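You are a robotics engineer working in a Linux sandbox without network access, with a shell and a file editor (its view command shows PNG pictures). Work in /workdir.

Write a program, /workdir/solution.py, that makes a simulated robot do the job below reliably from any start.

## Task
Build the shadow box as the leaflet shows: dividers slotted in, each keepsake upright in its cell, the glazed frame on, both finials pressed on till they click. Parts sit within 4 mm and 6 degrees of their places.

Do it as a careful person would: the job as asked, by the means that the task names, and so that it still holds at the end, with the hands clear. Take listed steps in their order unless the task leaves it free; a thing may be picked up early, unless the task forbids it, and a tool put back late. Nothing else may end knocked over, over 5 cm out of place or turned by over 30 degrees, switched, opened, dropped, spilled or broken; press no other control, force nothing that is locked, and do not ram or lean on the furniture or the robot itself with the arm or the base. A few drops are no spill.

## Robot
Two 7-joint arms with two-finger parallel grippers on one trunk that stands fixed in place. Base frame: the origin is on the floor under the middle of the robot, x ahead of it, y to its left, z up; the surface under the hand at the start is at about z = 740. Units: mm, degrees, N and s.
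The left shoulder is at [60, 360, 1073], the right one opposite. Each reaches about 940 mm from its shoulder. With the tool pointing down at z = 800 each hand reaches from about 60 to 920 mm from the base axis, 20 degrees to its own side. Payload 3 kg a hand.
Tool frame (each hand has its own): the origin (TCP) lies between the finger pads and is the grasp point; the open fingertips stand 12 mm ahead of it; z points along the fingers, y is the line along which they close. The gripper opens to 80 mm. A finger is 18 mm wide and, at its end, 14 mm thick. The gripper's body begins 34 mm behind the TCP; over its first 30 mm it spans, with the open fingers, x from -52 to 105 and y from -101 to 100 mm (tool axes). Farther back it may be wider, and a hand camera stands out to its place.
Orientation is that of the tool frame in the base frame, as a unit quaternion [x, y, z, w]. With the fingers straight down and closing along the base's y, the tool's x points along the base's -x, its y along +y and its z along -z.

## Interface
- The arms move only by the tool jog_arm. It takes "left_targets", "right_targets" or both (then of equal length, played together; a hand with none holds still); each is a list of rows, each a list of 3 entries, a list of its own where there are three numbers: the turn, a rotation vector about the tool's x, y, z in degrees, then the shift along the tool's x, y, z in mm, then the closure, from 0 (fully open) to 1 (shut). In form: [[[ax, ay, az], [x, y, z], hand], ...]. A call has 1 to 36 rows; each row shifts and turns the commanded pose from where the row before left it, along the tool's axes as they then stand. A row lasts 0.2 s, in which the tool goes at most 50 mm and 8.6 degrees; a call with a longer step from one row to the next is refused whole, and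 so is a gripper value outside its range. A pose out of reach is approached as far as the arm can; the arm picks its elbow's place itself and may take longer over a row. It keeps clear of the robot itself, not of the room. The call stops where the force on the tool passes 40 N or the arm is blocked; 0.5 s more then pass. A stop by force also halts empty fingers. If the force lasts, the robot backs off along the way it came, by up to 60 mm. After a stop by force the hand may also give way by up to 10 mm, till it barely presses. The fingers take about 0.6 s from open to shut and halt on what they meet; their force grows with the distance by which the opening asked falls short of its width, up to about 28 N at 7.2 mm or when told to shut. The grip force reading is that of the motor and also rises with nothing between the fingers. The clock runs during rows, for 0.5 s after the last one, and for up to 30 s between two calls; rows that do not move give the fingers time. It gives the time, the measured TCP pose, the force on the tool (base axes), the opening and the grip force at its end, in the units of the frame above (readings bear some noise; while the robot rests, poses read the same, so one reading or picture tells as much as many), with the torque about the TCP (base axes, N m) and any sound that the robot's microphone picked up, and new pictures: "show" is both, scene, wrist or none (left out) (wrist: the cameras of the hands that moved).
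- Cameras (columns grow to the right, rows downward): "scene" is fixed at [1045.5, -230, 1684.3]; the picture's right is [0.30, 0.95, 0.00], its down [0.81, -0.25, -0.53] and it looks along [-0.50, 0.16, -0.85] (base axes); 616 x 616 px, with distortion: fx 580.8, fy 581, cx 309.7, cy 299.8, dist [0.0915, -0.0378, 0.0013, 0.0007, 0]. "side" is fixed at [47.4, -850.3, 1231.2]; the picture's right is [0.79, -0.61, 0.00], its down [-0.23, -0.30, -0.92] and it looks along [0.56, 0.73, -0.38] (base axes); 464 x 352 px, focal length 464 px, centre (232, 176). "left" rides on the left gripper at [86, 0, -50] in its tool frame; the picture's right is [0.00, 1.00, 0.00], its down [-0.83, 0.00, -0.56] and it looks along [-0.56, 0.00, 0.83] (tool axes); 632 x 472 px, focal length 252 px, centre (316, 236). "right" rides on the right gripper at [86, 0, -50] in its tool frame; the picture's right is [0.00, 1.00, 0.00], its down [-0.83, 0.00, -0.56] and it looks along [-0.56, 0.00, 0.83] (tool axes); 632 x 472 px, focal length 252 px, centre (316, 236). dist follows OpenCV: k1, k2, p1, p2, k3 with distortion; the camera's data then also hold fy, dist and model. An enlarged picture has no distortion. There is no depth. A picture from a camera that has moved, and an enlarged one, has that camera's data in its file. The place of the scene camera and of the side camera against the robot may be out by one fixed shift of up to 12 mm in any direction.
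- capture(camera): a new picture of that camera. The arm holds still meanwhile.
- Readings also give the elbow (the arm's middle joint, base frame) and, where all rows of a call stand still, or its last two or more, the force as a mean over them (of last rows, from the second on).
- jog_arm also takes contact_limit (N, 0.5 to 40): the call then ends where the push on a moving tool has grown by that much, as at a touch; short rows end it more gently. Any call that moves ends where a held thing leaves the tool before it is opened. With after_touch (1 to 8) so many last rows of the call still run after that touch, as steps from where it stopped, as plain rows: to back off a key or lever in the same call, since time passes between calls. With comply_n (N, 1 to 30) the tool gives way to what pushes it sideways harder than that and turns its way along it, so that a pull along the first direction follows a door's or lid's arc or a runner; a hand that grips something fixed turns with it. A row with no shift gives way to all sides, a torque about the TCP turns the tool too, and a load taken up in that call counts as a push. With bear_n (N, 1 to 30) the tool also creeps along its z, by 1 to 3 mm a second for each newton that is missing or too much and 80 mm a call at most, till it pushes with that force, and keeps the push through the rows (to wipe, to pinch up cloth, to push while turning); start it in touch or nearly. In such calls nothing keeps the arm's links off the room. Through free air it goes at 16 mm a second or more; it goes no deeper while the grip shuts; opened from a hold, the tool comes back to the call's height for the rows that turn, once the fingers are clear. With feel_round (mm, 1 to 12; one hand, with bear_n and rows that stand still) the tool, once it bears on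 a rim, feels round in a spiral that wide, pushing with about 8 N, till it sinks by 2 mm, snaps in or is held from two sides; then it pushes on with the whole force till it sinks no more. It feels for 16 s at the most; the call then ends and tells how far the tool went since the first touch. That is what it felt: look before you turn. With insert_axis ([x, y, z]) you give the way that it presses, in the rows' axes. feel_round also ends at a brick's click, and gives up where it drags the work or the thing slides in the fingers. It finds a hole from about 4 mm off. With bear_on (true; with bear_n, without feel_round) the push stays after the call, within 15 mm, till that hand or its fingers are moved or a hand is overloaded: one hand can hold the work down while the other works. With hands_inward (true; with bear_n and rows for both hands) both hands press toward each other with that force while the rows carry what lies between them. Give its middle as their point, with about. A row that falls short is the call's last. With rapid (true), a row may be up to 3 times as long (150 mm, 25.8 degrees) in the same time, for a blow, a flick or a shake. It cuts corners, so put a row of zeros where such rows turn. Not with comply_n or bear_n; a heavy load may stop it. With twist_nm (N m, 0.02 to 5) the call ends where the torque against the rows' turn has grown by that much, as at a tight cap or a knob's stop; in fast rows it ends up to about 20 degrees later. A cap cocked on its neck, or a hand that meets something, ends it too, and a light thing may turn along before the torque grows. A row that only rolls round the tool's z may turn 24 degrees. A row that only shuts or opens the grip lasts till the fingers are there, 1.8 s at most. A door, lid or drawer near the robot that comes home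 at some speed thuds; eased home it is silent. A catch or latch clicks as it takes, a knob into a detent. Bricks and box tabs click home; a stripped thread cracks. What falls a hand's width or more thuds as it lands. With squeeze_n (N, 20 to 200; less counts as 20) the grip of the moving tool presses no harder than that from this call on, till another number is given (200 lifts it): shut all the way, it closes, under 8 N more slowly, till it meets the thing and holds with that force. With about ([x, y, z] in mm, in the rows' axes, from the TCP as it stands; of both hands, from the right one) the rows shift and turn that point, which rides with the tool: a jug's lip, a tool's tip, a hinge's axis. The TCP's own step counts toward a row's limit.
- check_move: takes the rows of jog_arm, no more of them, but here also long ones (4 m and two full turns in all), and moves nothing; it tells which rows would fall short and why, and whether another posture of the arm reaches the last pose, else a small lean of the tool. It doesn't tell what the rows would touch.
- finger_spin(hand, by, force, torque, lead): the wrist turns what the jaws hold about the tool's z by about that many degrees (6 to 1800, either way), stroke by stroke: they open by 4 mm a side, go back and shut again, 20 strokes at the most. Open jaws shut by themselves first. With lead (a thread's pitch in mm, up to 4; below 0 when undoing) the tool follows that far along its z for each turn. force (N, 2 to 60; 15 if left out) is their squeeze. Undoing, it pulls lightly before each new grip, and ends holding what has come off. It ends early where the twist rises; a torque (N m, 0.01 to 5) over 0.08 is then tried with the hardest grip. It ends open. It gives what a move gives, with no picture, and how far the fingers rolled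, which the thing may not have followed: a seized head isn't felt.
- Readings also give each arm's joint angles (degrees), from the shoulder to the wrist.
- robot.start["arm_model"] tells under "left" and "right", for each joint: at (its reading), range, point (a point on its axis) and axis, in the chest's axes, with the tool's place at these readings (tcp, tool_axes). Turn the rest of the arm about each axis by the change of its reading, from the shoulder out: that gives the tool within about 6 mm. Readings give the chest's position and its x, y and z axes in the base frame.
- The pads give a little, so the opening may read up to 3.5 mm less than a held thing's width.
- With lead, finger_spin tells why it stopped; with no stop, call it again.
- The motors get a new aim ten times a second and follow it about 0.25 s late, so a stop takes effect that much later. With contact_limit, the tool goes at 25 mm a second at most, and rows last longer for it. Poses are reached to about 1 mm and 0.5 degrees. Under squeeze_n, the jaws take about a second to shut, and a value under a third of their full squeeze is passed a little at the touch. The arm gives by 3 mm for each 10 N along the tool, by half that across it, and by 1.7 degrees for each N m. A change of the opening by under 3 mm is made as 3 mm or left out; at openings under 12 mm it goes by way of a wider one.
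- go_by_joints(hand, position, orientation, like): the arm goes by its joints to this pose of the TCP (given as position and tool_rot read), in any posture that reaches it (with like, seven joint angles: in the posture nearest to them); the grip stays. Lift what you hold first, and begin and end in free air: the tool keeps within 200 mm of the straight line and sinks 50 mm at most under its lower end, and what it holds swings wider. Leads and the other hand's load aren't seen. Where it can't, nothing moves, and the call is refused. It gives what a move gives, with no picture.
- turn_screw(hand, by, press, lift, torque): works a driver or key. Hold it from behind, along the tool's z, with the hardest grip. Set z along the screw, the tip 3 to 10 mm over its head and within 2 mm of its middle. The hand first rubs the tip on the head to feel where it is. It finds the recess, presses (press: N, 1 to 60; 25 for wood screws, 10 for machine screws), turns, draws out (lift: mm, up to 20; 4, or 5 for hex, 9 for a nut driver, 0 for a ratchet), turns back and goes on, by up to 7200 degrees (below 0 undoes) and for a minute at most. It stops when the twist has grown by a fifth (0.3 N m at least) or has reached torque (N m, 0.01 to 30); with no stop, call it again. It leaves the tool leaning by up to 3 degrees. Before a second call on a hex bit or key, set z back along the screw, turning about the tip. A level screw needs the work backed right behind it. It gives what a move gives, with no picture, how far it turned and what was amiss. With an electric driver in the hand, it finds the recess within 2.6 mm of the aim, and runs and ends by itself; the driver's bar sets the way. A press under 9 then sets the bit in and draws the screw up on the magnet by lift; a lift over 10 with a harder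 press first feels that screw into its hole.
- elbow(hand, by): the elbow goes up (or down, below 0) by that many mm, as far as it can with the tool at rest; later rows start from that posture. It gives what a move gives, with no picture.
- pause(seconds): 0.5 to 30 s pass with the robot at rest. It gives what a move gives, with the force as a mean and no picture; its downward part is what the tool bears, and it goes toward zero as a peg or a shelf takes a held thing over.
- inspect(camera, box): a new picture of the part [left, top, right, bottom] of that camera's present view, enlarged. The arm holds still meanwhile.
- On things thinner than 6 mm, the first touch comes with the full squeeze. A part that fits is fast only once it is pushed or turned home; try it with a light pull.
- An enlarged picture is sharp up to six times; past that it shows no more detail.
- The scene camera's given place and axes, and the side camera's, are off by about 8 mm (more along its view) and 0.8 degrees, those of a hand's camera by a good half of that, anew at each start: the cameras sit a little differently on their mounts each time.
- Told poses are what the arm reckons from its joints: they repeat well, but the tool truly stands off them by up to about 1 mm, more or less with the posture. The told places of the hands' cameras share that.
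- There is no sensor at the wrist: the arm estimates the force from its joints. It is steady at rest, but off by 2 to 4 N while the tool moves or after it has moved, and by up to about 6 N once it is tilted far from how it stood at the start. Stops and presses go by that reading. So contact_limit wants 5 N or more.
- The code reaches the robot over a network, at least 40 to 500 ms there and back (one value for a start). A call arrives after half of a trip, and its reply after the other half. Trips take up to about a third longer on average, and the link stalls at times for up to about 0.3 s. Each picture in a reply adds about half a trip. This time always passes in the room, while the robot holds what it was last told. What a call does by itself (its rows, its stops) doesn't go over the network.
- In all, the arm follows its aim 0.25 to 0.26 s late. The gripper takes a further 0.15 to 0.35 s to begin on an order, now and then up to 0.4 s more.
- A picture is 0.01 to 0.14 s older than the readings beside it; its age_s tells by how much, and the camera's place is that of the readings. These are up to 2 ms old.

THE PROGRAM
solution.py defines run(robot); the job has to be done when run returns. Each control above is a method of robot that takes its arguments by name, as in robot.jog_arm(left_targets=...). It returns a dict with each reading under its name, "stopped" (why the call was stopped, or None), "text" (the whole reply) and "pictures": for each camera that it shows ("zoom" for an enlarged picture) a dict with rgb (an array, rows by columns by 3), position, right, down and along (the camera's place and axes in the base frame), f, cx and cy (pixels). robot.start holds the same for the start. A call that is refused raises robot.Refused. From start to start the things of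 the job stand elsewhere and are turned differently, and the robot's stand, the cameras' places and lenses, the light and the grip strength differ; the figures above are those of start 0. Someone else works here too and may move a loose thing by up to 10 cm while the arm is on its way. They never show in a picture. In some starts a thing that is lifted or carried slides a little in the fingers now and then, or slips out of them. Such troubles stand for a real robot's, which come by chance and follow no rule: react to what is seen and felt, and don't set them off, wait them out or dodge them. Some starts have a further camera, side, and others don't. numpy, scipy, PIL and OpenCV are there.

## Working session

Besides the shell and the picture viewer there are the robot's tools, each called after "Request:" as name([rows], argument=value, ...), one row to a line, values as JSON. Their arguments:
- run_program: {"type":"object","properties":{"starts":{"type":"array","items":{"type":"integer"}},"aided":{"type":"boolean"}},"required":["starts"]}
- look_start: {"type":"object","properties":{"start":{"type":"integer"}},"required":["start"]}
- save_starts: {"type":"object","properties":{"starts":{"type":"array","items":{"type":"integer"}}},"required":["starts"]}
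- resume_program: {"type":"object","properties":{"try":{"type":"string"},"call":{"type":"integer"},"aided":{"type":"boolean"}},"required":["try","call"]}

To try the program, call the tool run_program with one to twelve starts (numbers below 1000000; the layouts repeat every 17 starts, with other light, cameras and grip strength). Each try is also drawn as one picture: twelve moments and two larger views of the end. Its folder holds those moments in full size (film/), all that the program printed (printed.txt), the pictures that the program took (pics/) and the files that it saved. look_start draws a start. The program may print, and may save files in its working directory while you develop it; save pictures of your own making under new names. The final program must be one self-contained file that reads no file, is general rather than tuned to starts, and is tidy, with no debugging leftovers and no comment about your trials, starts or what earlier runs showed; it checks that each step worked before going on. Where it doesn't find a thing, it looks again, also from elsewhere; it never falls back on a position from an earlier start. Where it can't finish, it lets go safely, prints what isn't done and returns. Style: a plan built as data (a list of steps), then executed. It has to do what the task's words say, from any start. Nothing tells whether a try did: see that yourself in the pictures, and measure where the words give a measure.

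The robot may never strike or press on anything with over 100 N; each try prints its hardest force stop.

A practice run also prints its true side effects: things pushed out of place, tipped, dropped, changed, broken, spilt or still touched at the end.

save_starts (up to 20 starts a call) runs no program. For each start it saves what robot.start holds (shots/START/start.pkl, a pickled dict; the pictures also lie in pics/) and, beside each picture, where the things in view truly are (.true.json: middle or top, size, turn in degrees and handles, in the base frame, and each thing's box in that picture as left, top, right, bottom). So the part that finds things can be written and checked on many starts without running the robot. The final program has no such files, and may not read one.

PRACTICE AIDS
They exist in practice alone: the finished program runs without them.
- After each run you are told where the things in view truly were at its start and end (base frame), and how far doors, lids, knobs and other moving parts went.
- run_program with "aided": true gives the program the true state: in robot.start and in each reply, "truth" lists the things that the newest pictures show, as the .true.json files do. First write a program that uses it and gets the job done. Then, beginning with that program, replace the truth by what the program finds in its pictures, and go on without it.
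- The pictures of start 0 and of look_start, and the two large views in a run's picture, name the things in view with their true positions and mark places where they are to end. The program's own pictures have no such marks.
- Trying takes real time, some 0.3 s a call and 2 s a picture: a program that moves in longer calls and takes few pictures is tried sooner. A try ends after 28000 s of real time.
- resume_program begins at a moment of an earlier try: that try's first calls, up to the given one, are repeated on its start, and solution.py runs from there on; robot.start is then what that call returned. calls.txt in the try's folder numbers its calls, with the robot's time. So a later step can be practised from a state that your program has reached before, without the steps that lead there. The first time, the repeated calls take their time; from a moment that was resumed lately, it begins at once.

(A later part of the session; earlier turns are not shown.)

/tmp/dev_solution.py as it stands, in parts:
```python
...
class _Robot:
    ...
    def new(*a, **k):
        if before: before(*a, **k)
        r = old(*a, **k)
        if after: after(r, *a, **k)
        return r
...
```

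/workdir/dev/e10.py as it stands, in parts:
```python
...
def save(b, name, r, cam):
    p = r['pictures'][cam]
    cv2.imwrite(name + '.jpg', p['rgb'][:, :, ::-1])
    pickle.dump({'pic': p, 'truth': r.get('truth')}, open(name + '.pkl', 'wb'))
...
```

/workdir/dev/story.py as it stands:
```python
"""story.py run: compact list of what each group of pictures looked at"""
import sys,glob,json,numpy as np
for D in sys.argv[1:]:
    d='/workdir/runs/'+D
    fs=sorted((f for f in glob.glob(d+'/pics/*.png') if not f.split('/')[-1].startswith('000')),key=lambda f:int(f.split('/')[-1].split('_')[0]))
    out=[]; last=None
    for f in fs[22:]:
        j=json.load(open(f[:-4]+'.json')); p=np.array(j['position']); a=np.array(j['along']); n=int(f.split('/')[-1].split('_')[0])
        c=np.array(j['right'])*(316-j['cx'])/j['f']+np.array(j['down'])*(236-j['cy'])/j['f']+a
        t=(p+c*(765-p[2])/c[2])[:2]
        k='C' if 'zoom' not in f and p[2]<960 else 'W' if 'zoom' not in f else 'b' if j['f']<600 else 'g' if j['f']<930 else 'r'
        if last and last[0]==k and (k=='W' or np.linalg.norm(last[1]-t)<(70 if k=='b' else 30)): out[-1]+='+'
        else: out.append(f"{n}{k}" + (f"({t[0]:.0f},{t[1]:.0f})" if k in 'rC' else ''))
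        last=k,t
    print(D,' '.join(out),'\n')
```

View /tmp/m.png

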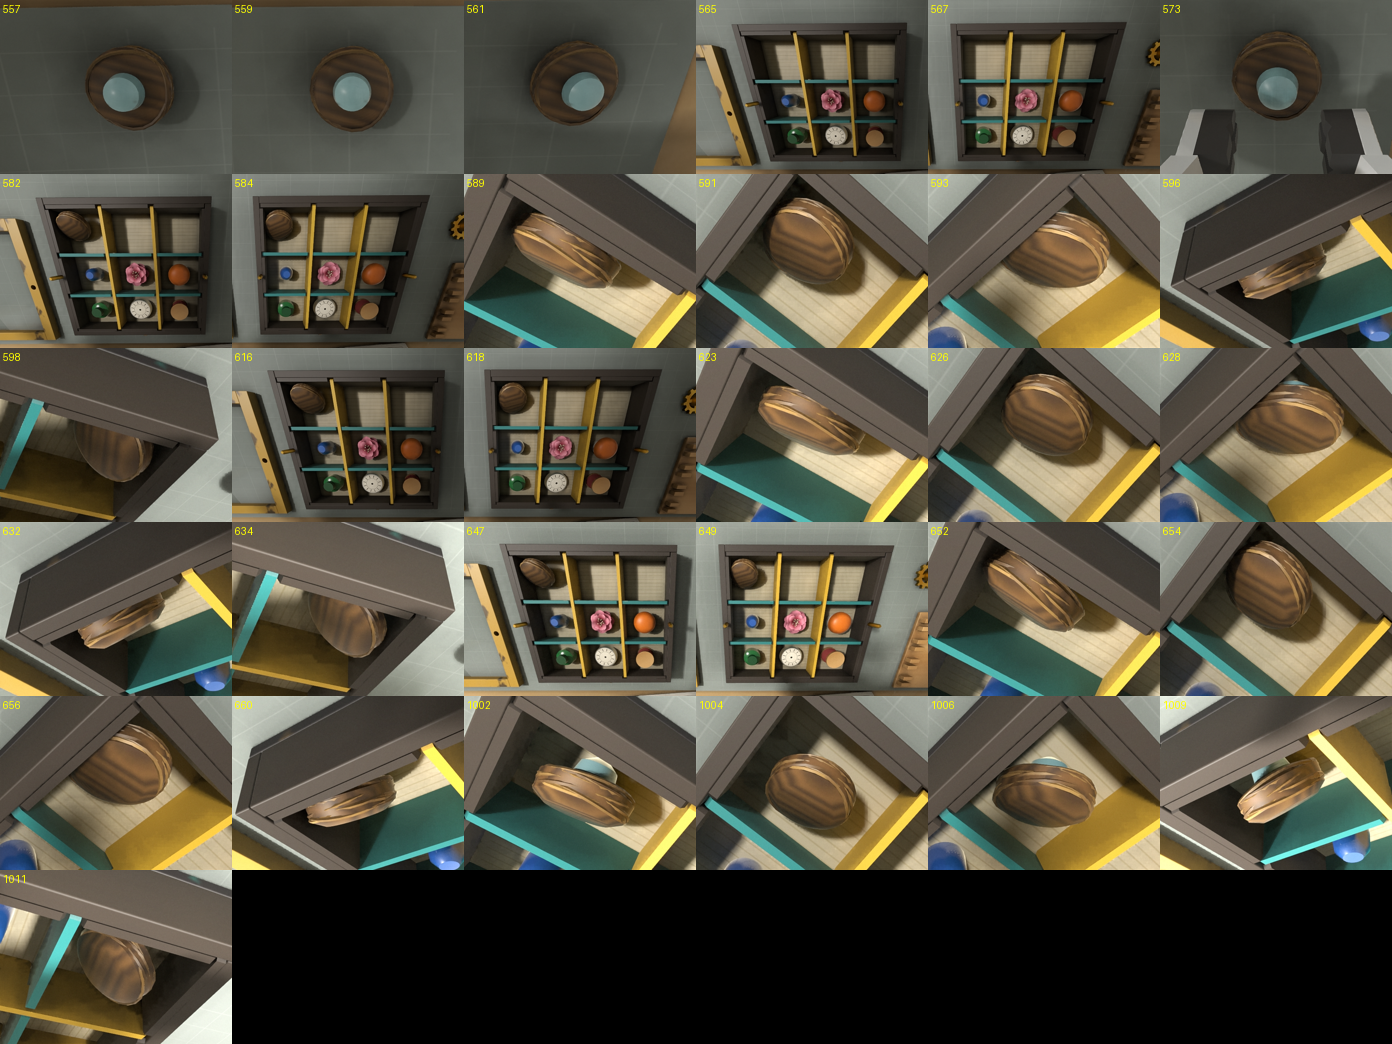

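```bash
cd /workdir && cat dev/ends.py; python dev/ends.py 087; python dev/story.py 087_start{289,291,292,294,295,296,297,298,299,305}; grep -n -i -v "jog_arm$\|inspect$\|check_move$\|capture$\|elbow$" runs/087_start291/calls.txt | head; cmp solution.py final_087.py && echo same
```

```text
"""ends.py runprefix: last film frame (enlarged) and last close-up of each try"""
import sys, glob, numpy as np
from PIL import Image, ImageDraw
runs=sorted(glob.glob(f'/workdir/runs/{sys.argv[1]}*')); tiles=[]
for r in runs:
    zs=sorted(glob.glob(r+'/pics/*zoom*.png'),key=lambda f:int(f.split('/')[-1].split('_')[0]))
    import json
    wide=[z for z in zs if json.load(open(z[:-4]+'.json'))['f']<450]
    a=Image.open(sorted(glob.glob(r+'/film/*.png'))[-1]).convert('RGB').resize((316,236))
    b=Image.open(wide[-1]).convert('RGB').resize((316,236))
    t=Image.new('RGB',(632,236)); t.paste(a,(0,0)); t.paste(b,(316,0)); ImageDraw.Draw(t).text((4,4),r.split('/')[-1]+' '+open(r+'/printed.txt').read()[:60],fill='yellow'); tiles.append(t)
out=Image.new('RGB',(1264,236*((len(tiles)+1)//2)))
for i,t in enumerate(tiles): out.paste(t,(632*(i%2),236*(i//2)))
out.save('/tmp/ends.png')
087_start289 82b+ 89b+ 99C(643,248) 105C(668,-45) 119b+++ 131b+ 137b+ 143C(677,247) 149C(610,-46) 163b+++ 174b+ 180b+ 187C(711,248) 193C(632,-84) 210b+ 215b+ 221b+ 227b+ 237C(745,263) 242C(618,-18) 259b+++ 271r(465,334)++ 279b+ 289g 294C(706,-117) 305b+ 312r(696,-126)++ 322r(509,182)++ 330b+ 339g 344C(686,-50) 356b+ 361r(688,-52)++ 368r(442,124)++ 376b+ 385g 390C(696,14) 401b+ 407r(692,11)++ 415r(458,247)++ 423b+ 430g 435C(632,-114) 443b+ 450r(636,-125)++ 458r(484,-108)++ 466b+ 474g 480C(629,-46) 491b+ 496r(633,-58)++ 505r(545,318)++ 514b+ 523g 528C(631,20) 543b+ 548r(632,12)++ 555r(412,49)+++ 570b+ 578g 583C(576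,-117) 591b+ 597r(580,-126)++ 604r(437,-234)++ 612b+ 620g 625C(575,-49) 634b+ 639r(579,-60)++ 646r(409,-124)+++ 657b+ 662g 667C(563,14) 679b+ 684r(572,8)++ 691b+ 697b+ 706b+ 716C(509,-457) 732b+++ 742r(473,-346)+++ 757b+ 764g 769C(625,-154) 784b+ 789r(657,-183)++ 797r(645,298)+++ 807W+ 812r(703,81)++++ 824r(735,65)++++ 837W+++++++ 865r(558,-189)+++ 876b+ 884g 889b+ 894r(560,-196)++++ 904b+ 909r(594,-183)++ 916W+ 921r(493,-262)++++ 934b+ 939g 944C(629,51) 953b+ 958r(667,40)++ 965b+ 970r(655,-183)++ 987r(654,23)++ 1003b+ 

087_start291 82b+ 89b+ 100C(594,298) 106C(620,7) 122b+++ 135b+ 141b+ 149C(628,298) 155C(562,5) 168b+++ 180b+ 186b+ 196C(662,298) 202C(586,-33) 219b+ 224b+ 231b+ 237b+ 244C(697,316) 251b+ 258b++ 266b+ 276C(696,314) 281C(570,33) 296b+++ 306r(414,-81)++ 317b+ 325g 331C(648,-67) 339b+ 344r(645,-69)++ 354r(496,205)++ 362b+ 369g 374C(638,-0) 384b+ 389r(642,-0)++ 399r(401,-350)++ 407b+ 414g 419C(648,64) 430b+ 435r(645,62)++ 445r(363,210)++ 453b+ 463g 468C(584,-65) 479b+ 484r(589,-71)++ 492r(363,12)+++ 503b+ 509g 514C(584,3) 526b+ 531r(586,-3)++ 539r(452,297)++ 547b+ 557g 562C(584,68) 571b+ 576r(586,60)++ 585r(363,142)+++ 599b+ 607g 613b+ 620r(369,134)++++ 635b+ 647C(530,-69) 658b+ 663r(532,-74)++ 670r(462,-181)++ 678b+ 686g 691C(526,1) 702b+ 707r(528,-6)++ 714r(431,74)++ 725b+ 733g 738C(519,62) 748b+ 753r(525,61)++ 760b+ 768b+ 774b+ 780C(702,-317) 785b+ 790b+ 796b+ 806C(537,-341) 819b+++ 829r(481,-286)+++ 841b+ 847g 853C(580,-106) 861b+ 866r(609,-128)++ 873r(430,-272)+++ 883b+ 891g 897C(586,100) 907b+ 912r(606,79)++ 919b+ 924r(609,-127)++ 941r(606,79)++ 958b+ 

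087_start292 84b+ 91b+ 98C(643,247) 104C(633,-101) 117b+++ 128b+ 135b+ 145C(677,247) 151C(633,-43) 166b+++ 177b+ 184b+ 194C(711,247) 199C(604,-66) 214b+++ 225b+ 231b+ 240C(745,263) 245C(669,-53) 262b+++ 274r(561,189)++ 282b+ 288g 293C(571,-128) 305b+ 312r(577,-135)++ 322r(495,179)++ 330b+ 334g 340b+ 346r(490,170)++ 352b+ 357W+ 363r(463,109)++ 371b+ 375g 381C(631,-122) 392b+ 400r(634,-130)++ 407r(439,-143)++ 415b+ 422g 427C(701,-133) 438b+ 443r(708,-136)++ 455r(513,345)+ 461b+ 470g 476C(567,-65) 485b+ 490r(568,-68)++ 500r(489,-191)++ 508b+ 516g 521C(630,-80) 533b+ 538r(640,-74)++ 547r(488,253)++ 555b+ 563g 568C(697,-69) 579b+ 584r(702,-72)++ 593r(437,191)++ 601b+ 608g 613C(568,-13) 625b+ 630r(570,-11)++ 637r(471,13)++ 645b+ 649g 654C(634,-9) 665b+ 670r(636,-13)++ 679r(505,-267)++ 687b+ 692g 698C(698,-24) 708b+ 713r(705,-17)++ 720b+ 725b+ 732b+ 741C(620,-491) 757b+++ 767r(451,-70)+++ 778b+ 785g 790C(522,-71) 801b+ 806r(563,-95)+ 810r(563,-46) 813r(447,-215)+++ 824b+ 832g 837C(738,-76) 848b+ 853r(769,-98)++ 860b+ 866r(563,-96)++ 880r(768,-99)++ 895b+ 

087_start294 84b+ 91b+ 98C(494,247) 104C(518,-46) 116b+++ 128b+ 134b+ 144C(527,248) 150C(459,-44) 165b+++ 176b+ 183b+ 193C(561,248) 199C(482,-83) 216b+ 221b+ 227b+ 233b+ 243C(595,262) 248C(466,-16) 265b+++ 276r(292,83)++ 284b+ 289g 295C(543,-116) 306b+ 314r(543,-116)++ 321r(311,-60)++ 330b+ 336g 341C(533,-52) 353b+ 358r(541,-47)++ 367r(358,107)++ 376b+ 381g 386C(542,16) 398b+ 403r(552,8)++ 411r(370,311)++ 420b+ 426g 431b+ 437r(370,314)++ 446b+ 452W+ 457r(398,251)++ 465b+ 475g 480C(478,-119) 489b+ 496r(482,-115)++ 504r(267,-148)+++ 518b+ 527g 532C(479,-55) 541b+ 546r(490,-55)++ 555r(458,317)++ 563b+ 572g 577C(479,13) 589b+ 594r(494,10)++ 602r(304,168)++ 610b+ 614g 620C(421,-113) 629b+ 637r(426,-113)++ 647r(320,249)++ 661b+ 669g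 674C(419,-53) 684b+ 689r(427,-48)++ 697r(301,-307)++ 705b+ 713g 718C(434,15) 730b+ 735r(425,21)++ 742b+ 747b+ 755b+ 764C(417,-369) 778b+++ 788r(381,-391)+++ 802b+ 809g 814C(471,-153) 825b+ 830r(505,-171)++ 837r(268,39)+++ 847b+ 856g 861C(476,53) 872b+ 877r(507,36) 879r(490,61) 881r(507,87) 884b+ 889r(504,-170)++ 908r(506,36)++ 927b 929b 

087_start295 86b+ 93b+ 101C(529,249) 107C(519,-45) 120b+++ 132b+ 138b+ 149C(495,250) 154C(462,-42) 170b+++ 181b+ 187b+ 194C(564,249) 199C(486,-82) 217b+++ 228b+ 234b+ 244C(599,265) 249C(470,-15) 266b+++ 278r(253,223)++ 295g 312b+ 320r(326,185)++ 328b+ 334g 340C(550,-116) 351b+ 358r(547,-123)++ 371r(452,378)+ 377b+ 388g 395C(538,-50) 405b+ 410r(545,-52)++ 420r(314,-381)++ 428b+ 435g 440b+ 445r(315,-382)++ 451b+ 458W+ 463r(351,-432)++ 471b+ 481g 486C(552,16) 495b+ 500r(553,10)++ 507r(572,87)++ 516b+ 523g 528C(484,-119) 540b+ 545r(488,-120)++ 552r(264,-114)+++ 569b+ 577g 582C(485,-54) 593b+ 598r(489,-52)++ 619b+ 624r(489,-53)++ 636r(348,336)++ 646b+ 655g 661C(483,27) 673b+ 678r(493,11)++ 687r(365,220)++ 698b+ 705g 711C(427,-112) 722b+ 731r(430,-118)++ 741r(307,122)++ 750b+ 758g 763C(427,-50) 773b+ 778r(432,-51)++ 785r(313,-37)++ 794b+ 799g 804C(427,21) 812b+ 817r(431,18)++ 825b+ 834b+ 844b+ 853C(419,-366) 866b+++ 876r(363,-139)+++ 887b 890b 896g 901C(475,-150) 910b+ 915r(509,-177) 917r(493,-149) 919r(509,-121) 923r(371,-364)+++ 942b 944b 948g 953C(490,56) 964b+ 969r(516,27) 971r(499,56) 973r(515,84) 976b+ 981r(508,-176) 984r(492,-149) 986r(508,-121) 996r(514,29) 998r(498,57) 1000r(514,84) 1013b+ 

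087_start296 83b+ 90b+ 101C(628,298) 107C(618,4) 123b+++ 136b+ 142b+ 153C(593,298) 158C(561,5) 174b+++ 186b+ 192b+ 200C(662,297) 206C(586,-34) 222b+ 227b+ 234b+ 240b+ 247C(696,314) 252C(569,32) 286b+ 293b++ 301b+ 311C(696,313) 316C(572,32) 332b+++ 344r(411,220)++ 352b+ 360g 365C(648,-67) 376b+ 382r(645,-76)++ 390r(362,296)+++ 401b+ 410g 415C(623,-18) 424b+ 430r(640,-4)++ 437r(360,57)+++ 448b+ 457g 462C(640,65) 473b+ 478r(648,56)++ 487r(574,443)+ 499g 507b+ 513r(573,451)++ 545b+ 552r(501,329)++ 560b+ 567g 572C(585,-70) 582b+ 587r(589,-77)++ 596r(368,-335)++ 604b+ 610g 615C(583,-6) 627b+ 632r(581,-4)++ 641r(425,166)++ 649b+ 658g 663C(586,61) 672b+ 677r(587,56)++ 685r(515,151)++ 693b+ 699g 705C(530,-66) 714b+ 719r(526,-74)++ 728r(499,-149)++ 736b+ 745g 750C(526,-5) 759b+ 764r(525,-6)++ 771r(631,-166)++ 779b+ 787g 793C(524,64) 804b+ 809r(522,61)++ 816b+ 822b+ 830b+ 839C(575,-289) 855b+++ 865r(422,-62)+++ 875b+ 883g 889C(575,-105) 900b+ 905r(600,-130)++ 912r(413,-181)+++ 922b 924b 930g 935C(586,101) 947b+ 952r(603,76)++ 959b+ 964r(600,-130)++ 978r(601,77)++ 996b+ 

087_start297 83b+ 90b+ 101C(676,247) 107C(669,-47) 123b+++ 135b+ 141b+ 151C(642,247) 157C(608,-46) 172b+++ 183b+ 190b+ 198C(710,247) 203C(633,-84) 221b+ 226b+ 232b+ 238b+ 247C(744,263) 252C(619,-19) 286b+ 291b++ 300b+ 309C(744,264) 315C(617,-19) 331b+++ 342r(461,187)++ 353b+ 361g 366C(695,-120) 378b+ 383r(696,-121)++ 392r(531,239)++ 401b+ 410g 416C(687,-53) 425b+ 430r(691,-51)++ 437r(420,33)+++ 449b+ 454g 459C(687,13) 467b+ 473r(695,10)++ 481r(453,271)++ 489b+ 497g 503C(633,-116) 514b+ 521r(638,-121)++ 529r(431,-288)++ 537b+ 545g 550C(632,-48) 560b+ 565r(635,-53)++ 572r(495,107)++ 582b+ 590g 596C(632,17) 605b+ 610r(636,9)++ 618r(487,325)++ 626b+ 636g 641C(579,-119) 652b+ 659r(579,-121)++ 667r(444,-52)++ 675b+ 683g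 688C(575,-50) 699b+ 704r(581,-55)++ 712r(407,-105)+++ 723b+ 728g 733C(564,11) 744b+ 750r(577,13)++ 757b+ 762r(638,-121)++ 769b+ 777b+ 786C(588,-438) 805b+++ 817r(647,299)+++ 826W+ 831r(710,76)++++ 843r(739,62)++++ 856W+++++++ 885r(415,-328)+++ 899b+ 907g 912C(622,-159) 923b+ 928r(661,-177)++ 937r(681,299)+++ 946W+ 951r(712,77)++++ 962r(738,58)++++ 975W+++++++ 1004r(407,-220)+++ 1017g 1030b+ 1036r(509,-247)+++ 1049g 1062b+ 1067r(549,-288)+++ 1080b+ 1084g 1089C(635,47) 1100b+ 1105r(659,28)++ 1112b+ 1117r(659,-179)++ 1130r(658,28)++ 1147b+ 

087_start298 82b+ 89b+ 100C(645,299) 106C(671,5) 122b+++ 135b+ 141b+ 147C(679,298) 153C(611,5) 168b+++ 180b+ 187b+ 194C(713,299) 199C(637,-33) 217b+ 222b+ 229b+ 235b+ 245C(748,315) 250C(620,33) 265b+++ 277r(524,384)++ 286b+ 296g 301C(697,-67) 313b+ 318r(692,-82)++ 327r(489,296)++ 335b+ 341g 347C(687,-1) 358b+ 363r(688,-10)++ 371r(483,-82)++ 379b+ 387g 393C(695,66) 404b+ 409r(693,51)++ 418r(410,159)++ 426b+ 434g 440C(633,-63) 451b+ 456r(632,-80)++ 464r(405,-32)++ 472b+ 480g 485C(632,4) 496b+ 501r(632,-13)++ 509r(652,399)+ 515b+ 523g 528C(636,67) 539b+ 545r(632,51)++ 553r(473,189)++ 561b+ 565g 570C(580,-68) 582b+ 587r(575,-82)++ 596r(457,-167)++ 604b+ 609g 615C(579,2) 629b+ 634r(577,-2)++ 642r(434,66)++ 652b+ 658g 663C(575,66) 675b+ 680r(574,55)++ 687b+ 694b+ 700b+ 709C(572,-317) 726b+++ 736r(709,-136)+++ 747b+ 754g 759C(649,-101) 770b+ 775r(657,-123)++ 784r(642,340)+++ 799W+ 804r(703,127)++++ 817b+ 822r(715,118)++++ 834W+ 839r(699,123)++++ 850r(661,123)++++ 863W+++++++ 892r(607,-124)+++ 905b+ 913g 918b+ 928r(610,-139)+++ 936r(631,-136) 943b+ 951C(631,103) 964b+ 969r(608,85) 971r(635,105) 973r(664,93) 976b+ 981r(655,-139)+ 985r(655,-80) 1000r(656,82)++ 1020b+ 

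087_start299 83b+ 90b+ 100C(579,298) 106C(569,4) 122b+++ 135b+ 141b+ 152C(544,298) 157C(511,4) 173b+++ 185b+ 191b+ 201C(612,297) 207C(535,-33) 224b+++ 236b+ 242b+ 252C(647,313) 257C(520,33) 273b+++ 288r(398,407)+ 294b+ 301g 306C(601,-65) 315b+ 321r(600,-68)++ 329r(418,232)++ 338b+ 344g 349C(590,0) 359b+ 364r(595,1)++ 373r(320,-240)+++ 388b+ 397g 402C(602,65) 411b+ 416r(600,62)++ 425r(449,359)++ 433b+ 439g 444b+ 451r(450,356)++ 457b+ 463W+ 468r(511,364)++ 477b+ 485g 490C(535,-69) 502b+ 507r(543,-68)++ 516r(410,-347)++ 524b+ 534g 539C(536,-2) 550b+ 555r(539,-4)++ 565r(402,298)++ 573b+ 579g 584C(537,71) 594b+ 599r(542,63)++ 607r(340,300)++ 615b+ 624g 630C(473,-66) 641b+ 646r(484,-69)++ 654r(406,157)++ 662b+ 671g 680b+ 686r(405,156)++ 694b+ 703g 708C(479,5) 716b+ 721r(485,-4)++ 728r(316,52)+++ 739b+ 745g 750C(476,66) 761b+ 766r(481,66)++ 773b+ 780b+ 787b+ 796C(470,-317) 808b 810b 813b 815b 818r(428,-263)+++ 829b 831b 837g 842C(533,-101) 853b 855b 858r(564,-130) 860r(547,-101) 862r(565,-72) 865r(346,-328)+++ 880b 882b 891b 893b 896r(348,-333)++++ 914b 917b 924g 929C(537,105) 945b 947b 950r(577,94) 952r(544,107) 955r(539,140) 958b 960b 963r(565,-130) 965r(547,-100) 967r(564,-71) 979r(563,77) 981r(546,106) 983r(563,135) 995b+ 

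087_start305 84b+ 91b+ 102C(745,348) 108C(770,55) 122b+++ 135b+ 141b+ 152C(778,348) 157C(711,55) 173b+++ 185b+ 191b+ 201C(811,348) 207C(736,18) 224b+ 229b+ 236b+ 242b+ 252C(846,364) 257C(719,83) 274b+++ 285r(524,154)+++ 300b+ 309g 314C(810,-11) 323b+ 328r(800,-23)++ 335r(593,74)++ 346b+ 351g 356C(796,50) 368b+ 373r(798,43)++ 380r(548,63)++ 389b+ 397g 402C(797,116) 412b+ 417r(803,104)++ 425r(691,479)+ 433b+ 443g 449C(736,-12) 461b+ 466r(743,-28)++ 475r(583,-262)++ 484b+ 493g 498C(735,55) 510b+ 515r(737,45)++ 524r(638,517)+ 533g 566b+ 571r(593,45)++ 582b+ 590g 595C(734,118) 606b+ 611r(743,102)++ 620r(635,345)++ 628b+ 637g 642C(681,-19) 652b+ 657r(689,-31)++ 665r(622,266)++ 673b+ 682g 688C(677,52) 699b+ 704r(687,35)++ 712r(525,283)+++ 723b+ 730g 735C(663,112) 746b+ 751r(681,104)++ 758b+ 766b+ 772b+ 781C(671,-266) 796b+++ 807r(581,-24)+++ 817b+ 825g 830C(733,-53) 841b+ 846r(762,-82)++ 854r(537,-214)+++ 867b 869b 875g 880C(734,152) 891b+ 898r(766,117) 900r(755,146) 902r(768,179) 905b+ 910r(772,-89)+ 914r(784,-31) 930r(766,116) 932r(754,145) 934r(766,177) 947b+ 

same
```

View /tmp/ends.png

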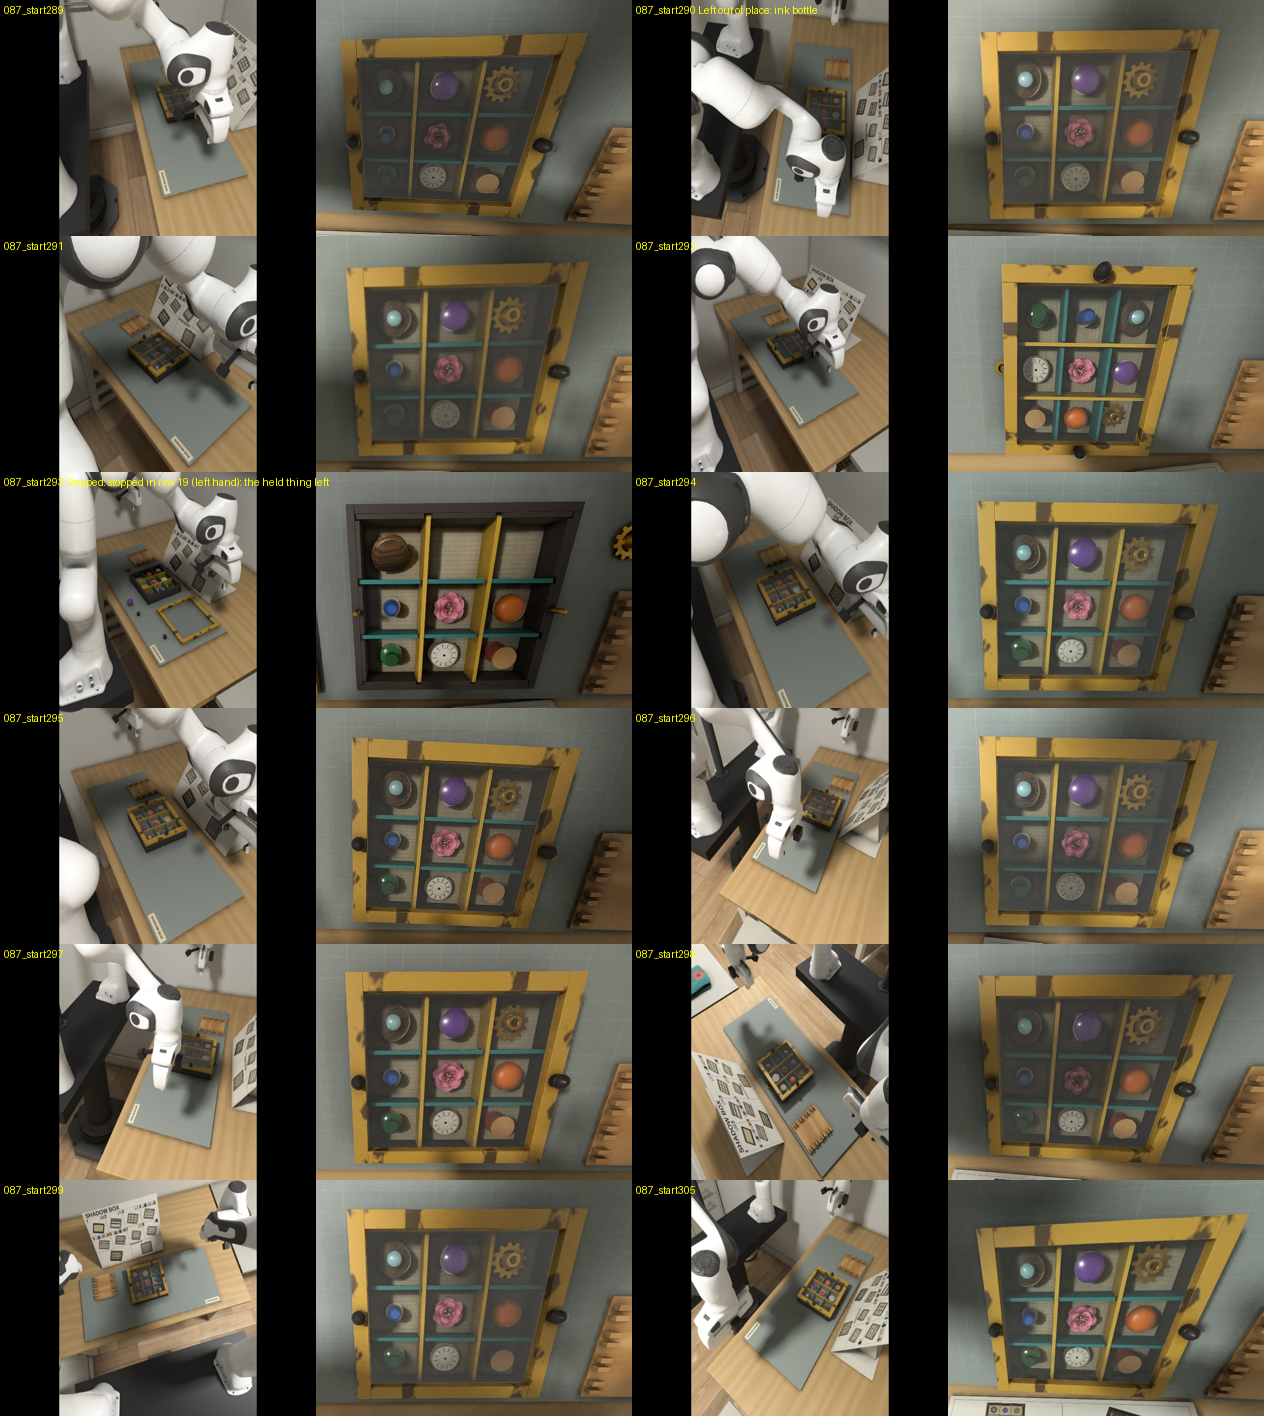

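```bash
cd /workdir && python - <<'E'
import glob
from PIL import Image, ImageDraw
num=lambda f:int(f.split('/')[-1].split('_')[0])
rows=[('290',[557,572,581,648,662,705]),('289',[867,884,896,911,923,939]),('291',[587,607,622,647,780,806]),('298',[894,913,918,930,936,951]),('299',[656,671,688,867,898,924]),('297',[1006,1017,1038,1049,1069,1084]),('296',[247,252,286,293,311,316]),('291',[237,244,251,258,276,281])]
out=Image.new('RGB',(6*232,174*len(rows)))
for r,(s,ns) in enumerate(rows):
    fs=glob.glob(f'runs/087_start{s}/pics/*.png')
    for c,n in enumerate(ns):
        f=min(fs,key=lambda f:abs(num(f)-n)); t=Image.open(f).convert('RGB').resize((232,174)); ImageDraw.Draw(t).text((3,3),f'{s}:{num(f)}',fill='yellow'); out.paste(t,(232*c,174*r))
out.save('/tmp/m.png')
E
ls runs/087_start291/film; tail -62 runs/087_start291/calls.txt | awk '{printf "%s %s %s | ", $1,$2,$4} END{print ""}'
```

```text
00_0s.png
01_42s.png
02_91s.png
03_149s.png
04_213s.png
05_354s.png
06_494s.png
07_751s.png
08_880s.png
09_1030s.png
10_1275s.png
11_1439s.png
843 1349.0 jog_arm | 844 1350.1 jog_arm | 845 1351.9 jog_arm | 846 1352.0 check_move | 847 1354.8 jog_arm | 848 1354.9 inspect | 849 1357.3 jog_arm | 850 1357.4 inspect | 851 1357.8 check_move | 852 1360.6 jog_arm | 853 1360.7 inspect | 854 1362.7 jog_arm | 855 1362.8 inspect | 856 1364.9 jog_arm | 857 1365.0 inspect | 858 1366.9 check_move | 859 1368.9 jog_arm | 860 1369.0 inspect | 861 1371.4 jog_arm | 862 1371.5 inspect | 863 1373.2 check_move | 864 1375.2 jog_arm | 865 1375.3 inspect | 866 1377.3 jog_arm | 867 1377.4 inspect | 868 1379.5 jog_arm | 869 1379.5 inspect | 870 1381.7 check_move | 871 1384.9 jog_arm | 872 1386.3 jog_arm | 873 1387.7 jog_arm | 874 1389.3 jog_arm | 875 1390.7 jog_arm | 876 1392.5 jog_arm | 877 1395.2 jog_arm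 | 878 1398.0 jog_arm | 879 1399.8 jog_arm | 880 1399.9 check_move | 881 1403.5 jog_arm | 882 1403.6 inspect | 883 1405.6 jog_arm | 884 1405.7 inspect | 885 1407.8 jog_arm | 886 1407.9 inspect | 887 1412.8 jog_arm | 888 1414.4 jog_arm | 889 1414.5 check_move | 890 1418.3 jog_arm | 891 1419.7 jog_arm | 892 1421.1 jog_arm | 893 1422.8 jog_arm | 894 1424.2 jog_arm | 895 1426.0 jog_arm | 896 1426.1 check_move | 897 1429.0 jog_arm | 898 1429.1 inspect | 899 1431.6 jog_arm | 900 1431.7 inspect | 901 1434.1 jog_arm | 902 1434.9 jog_arm | 903 1437.7 jog_arm | 904 1439.3 jog_arm | 
```

View /tmp/m.png

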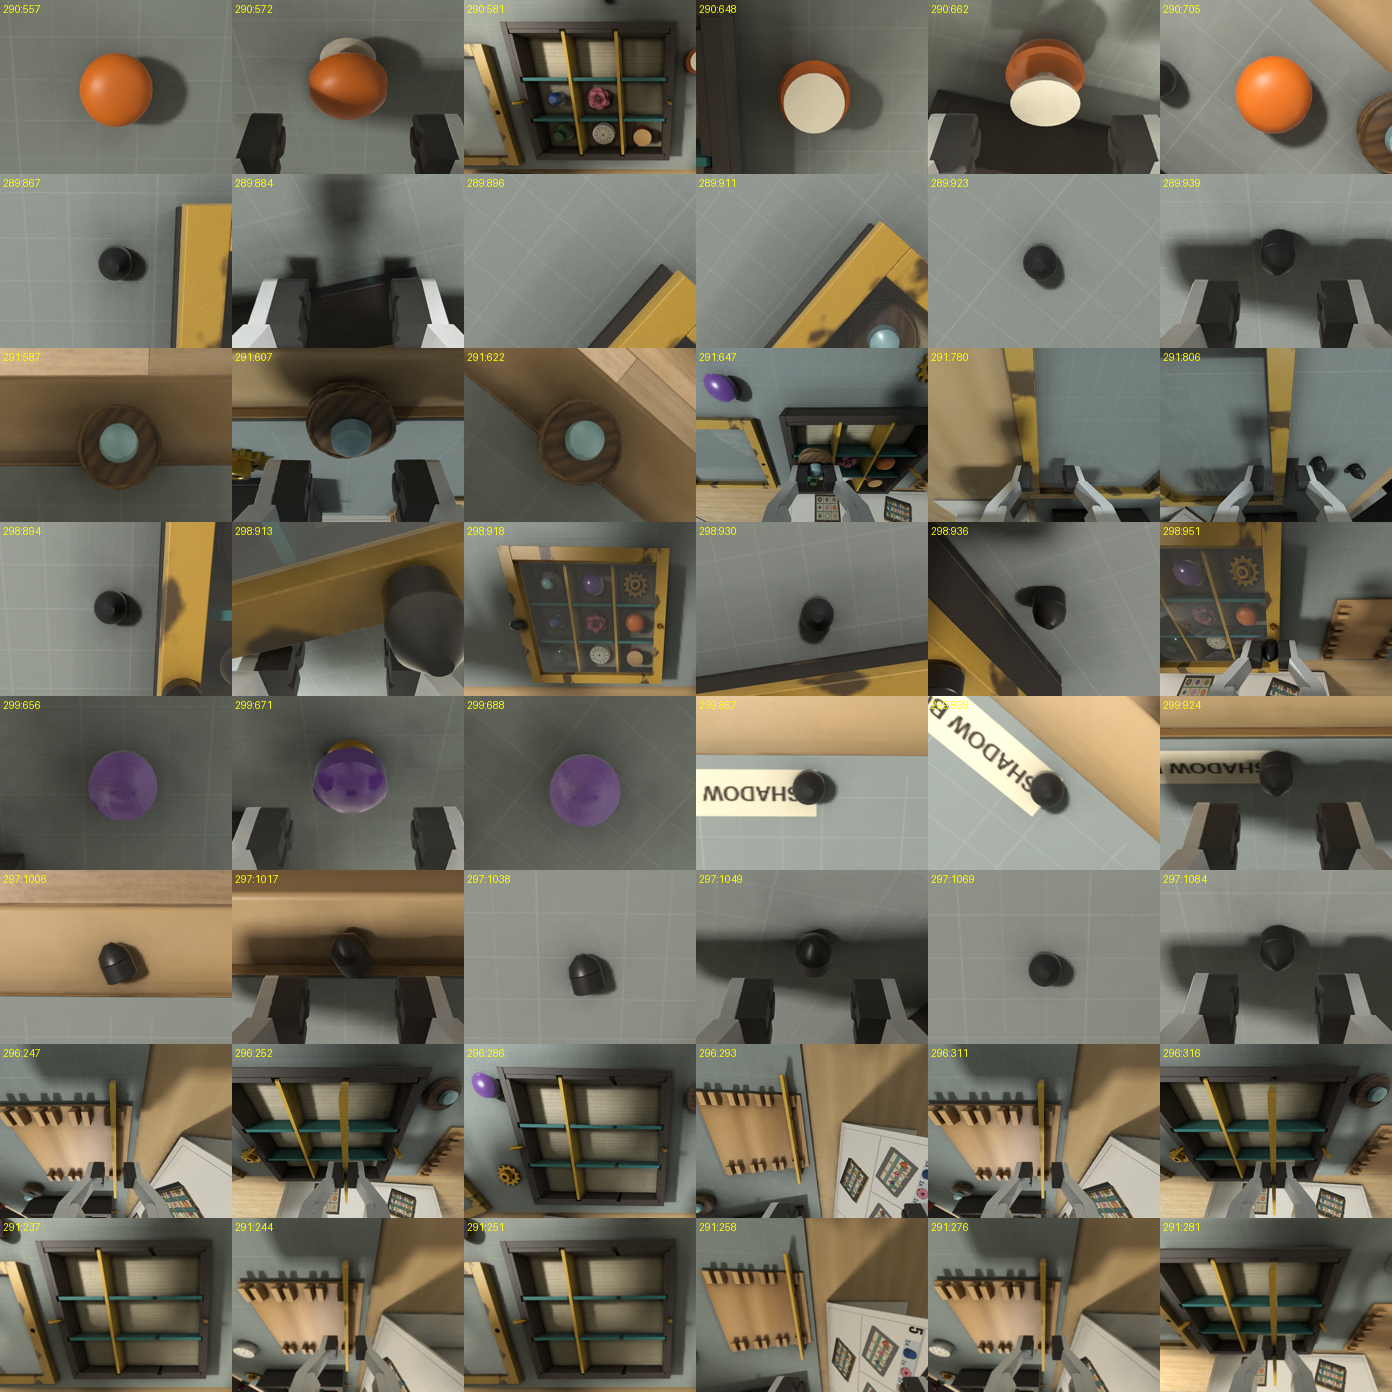

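View /workdir/runs/087_start291/film.png

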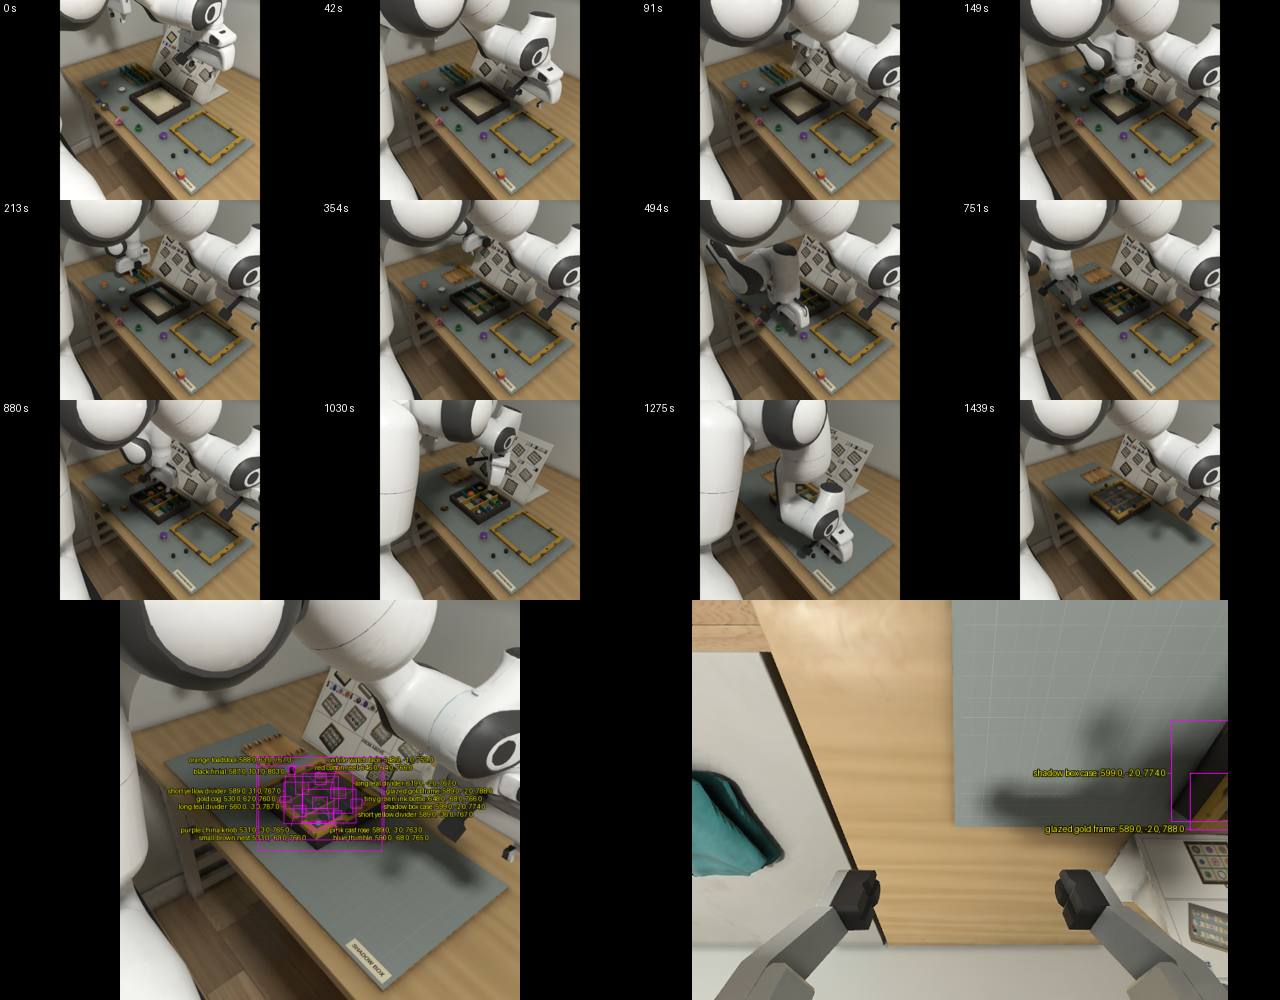

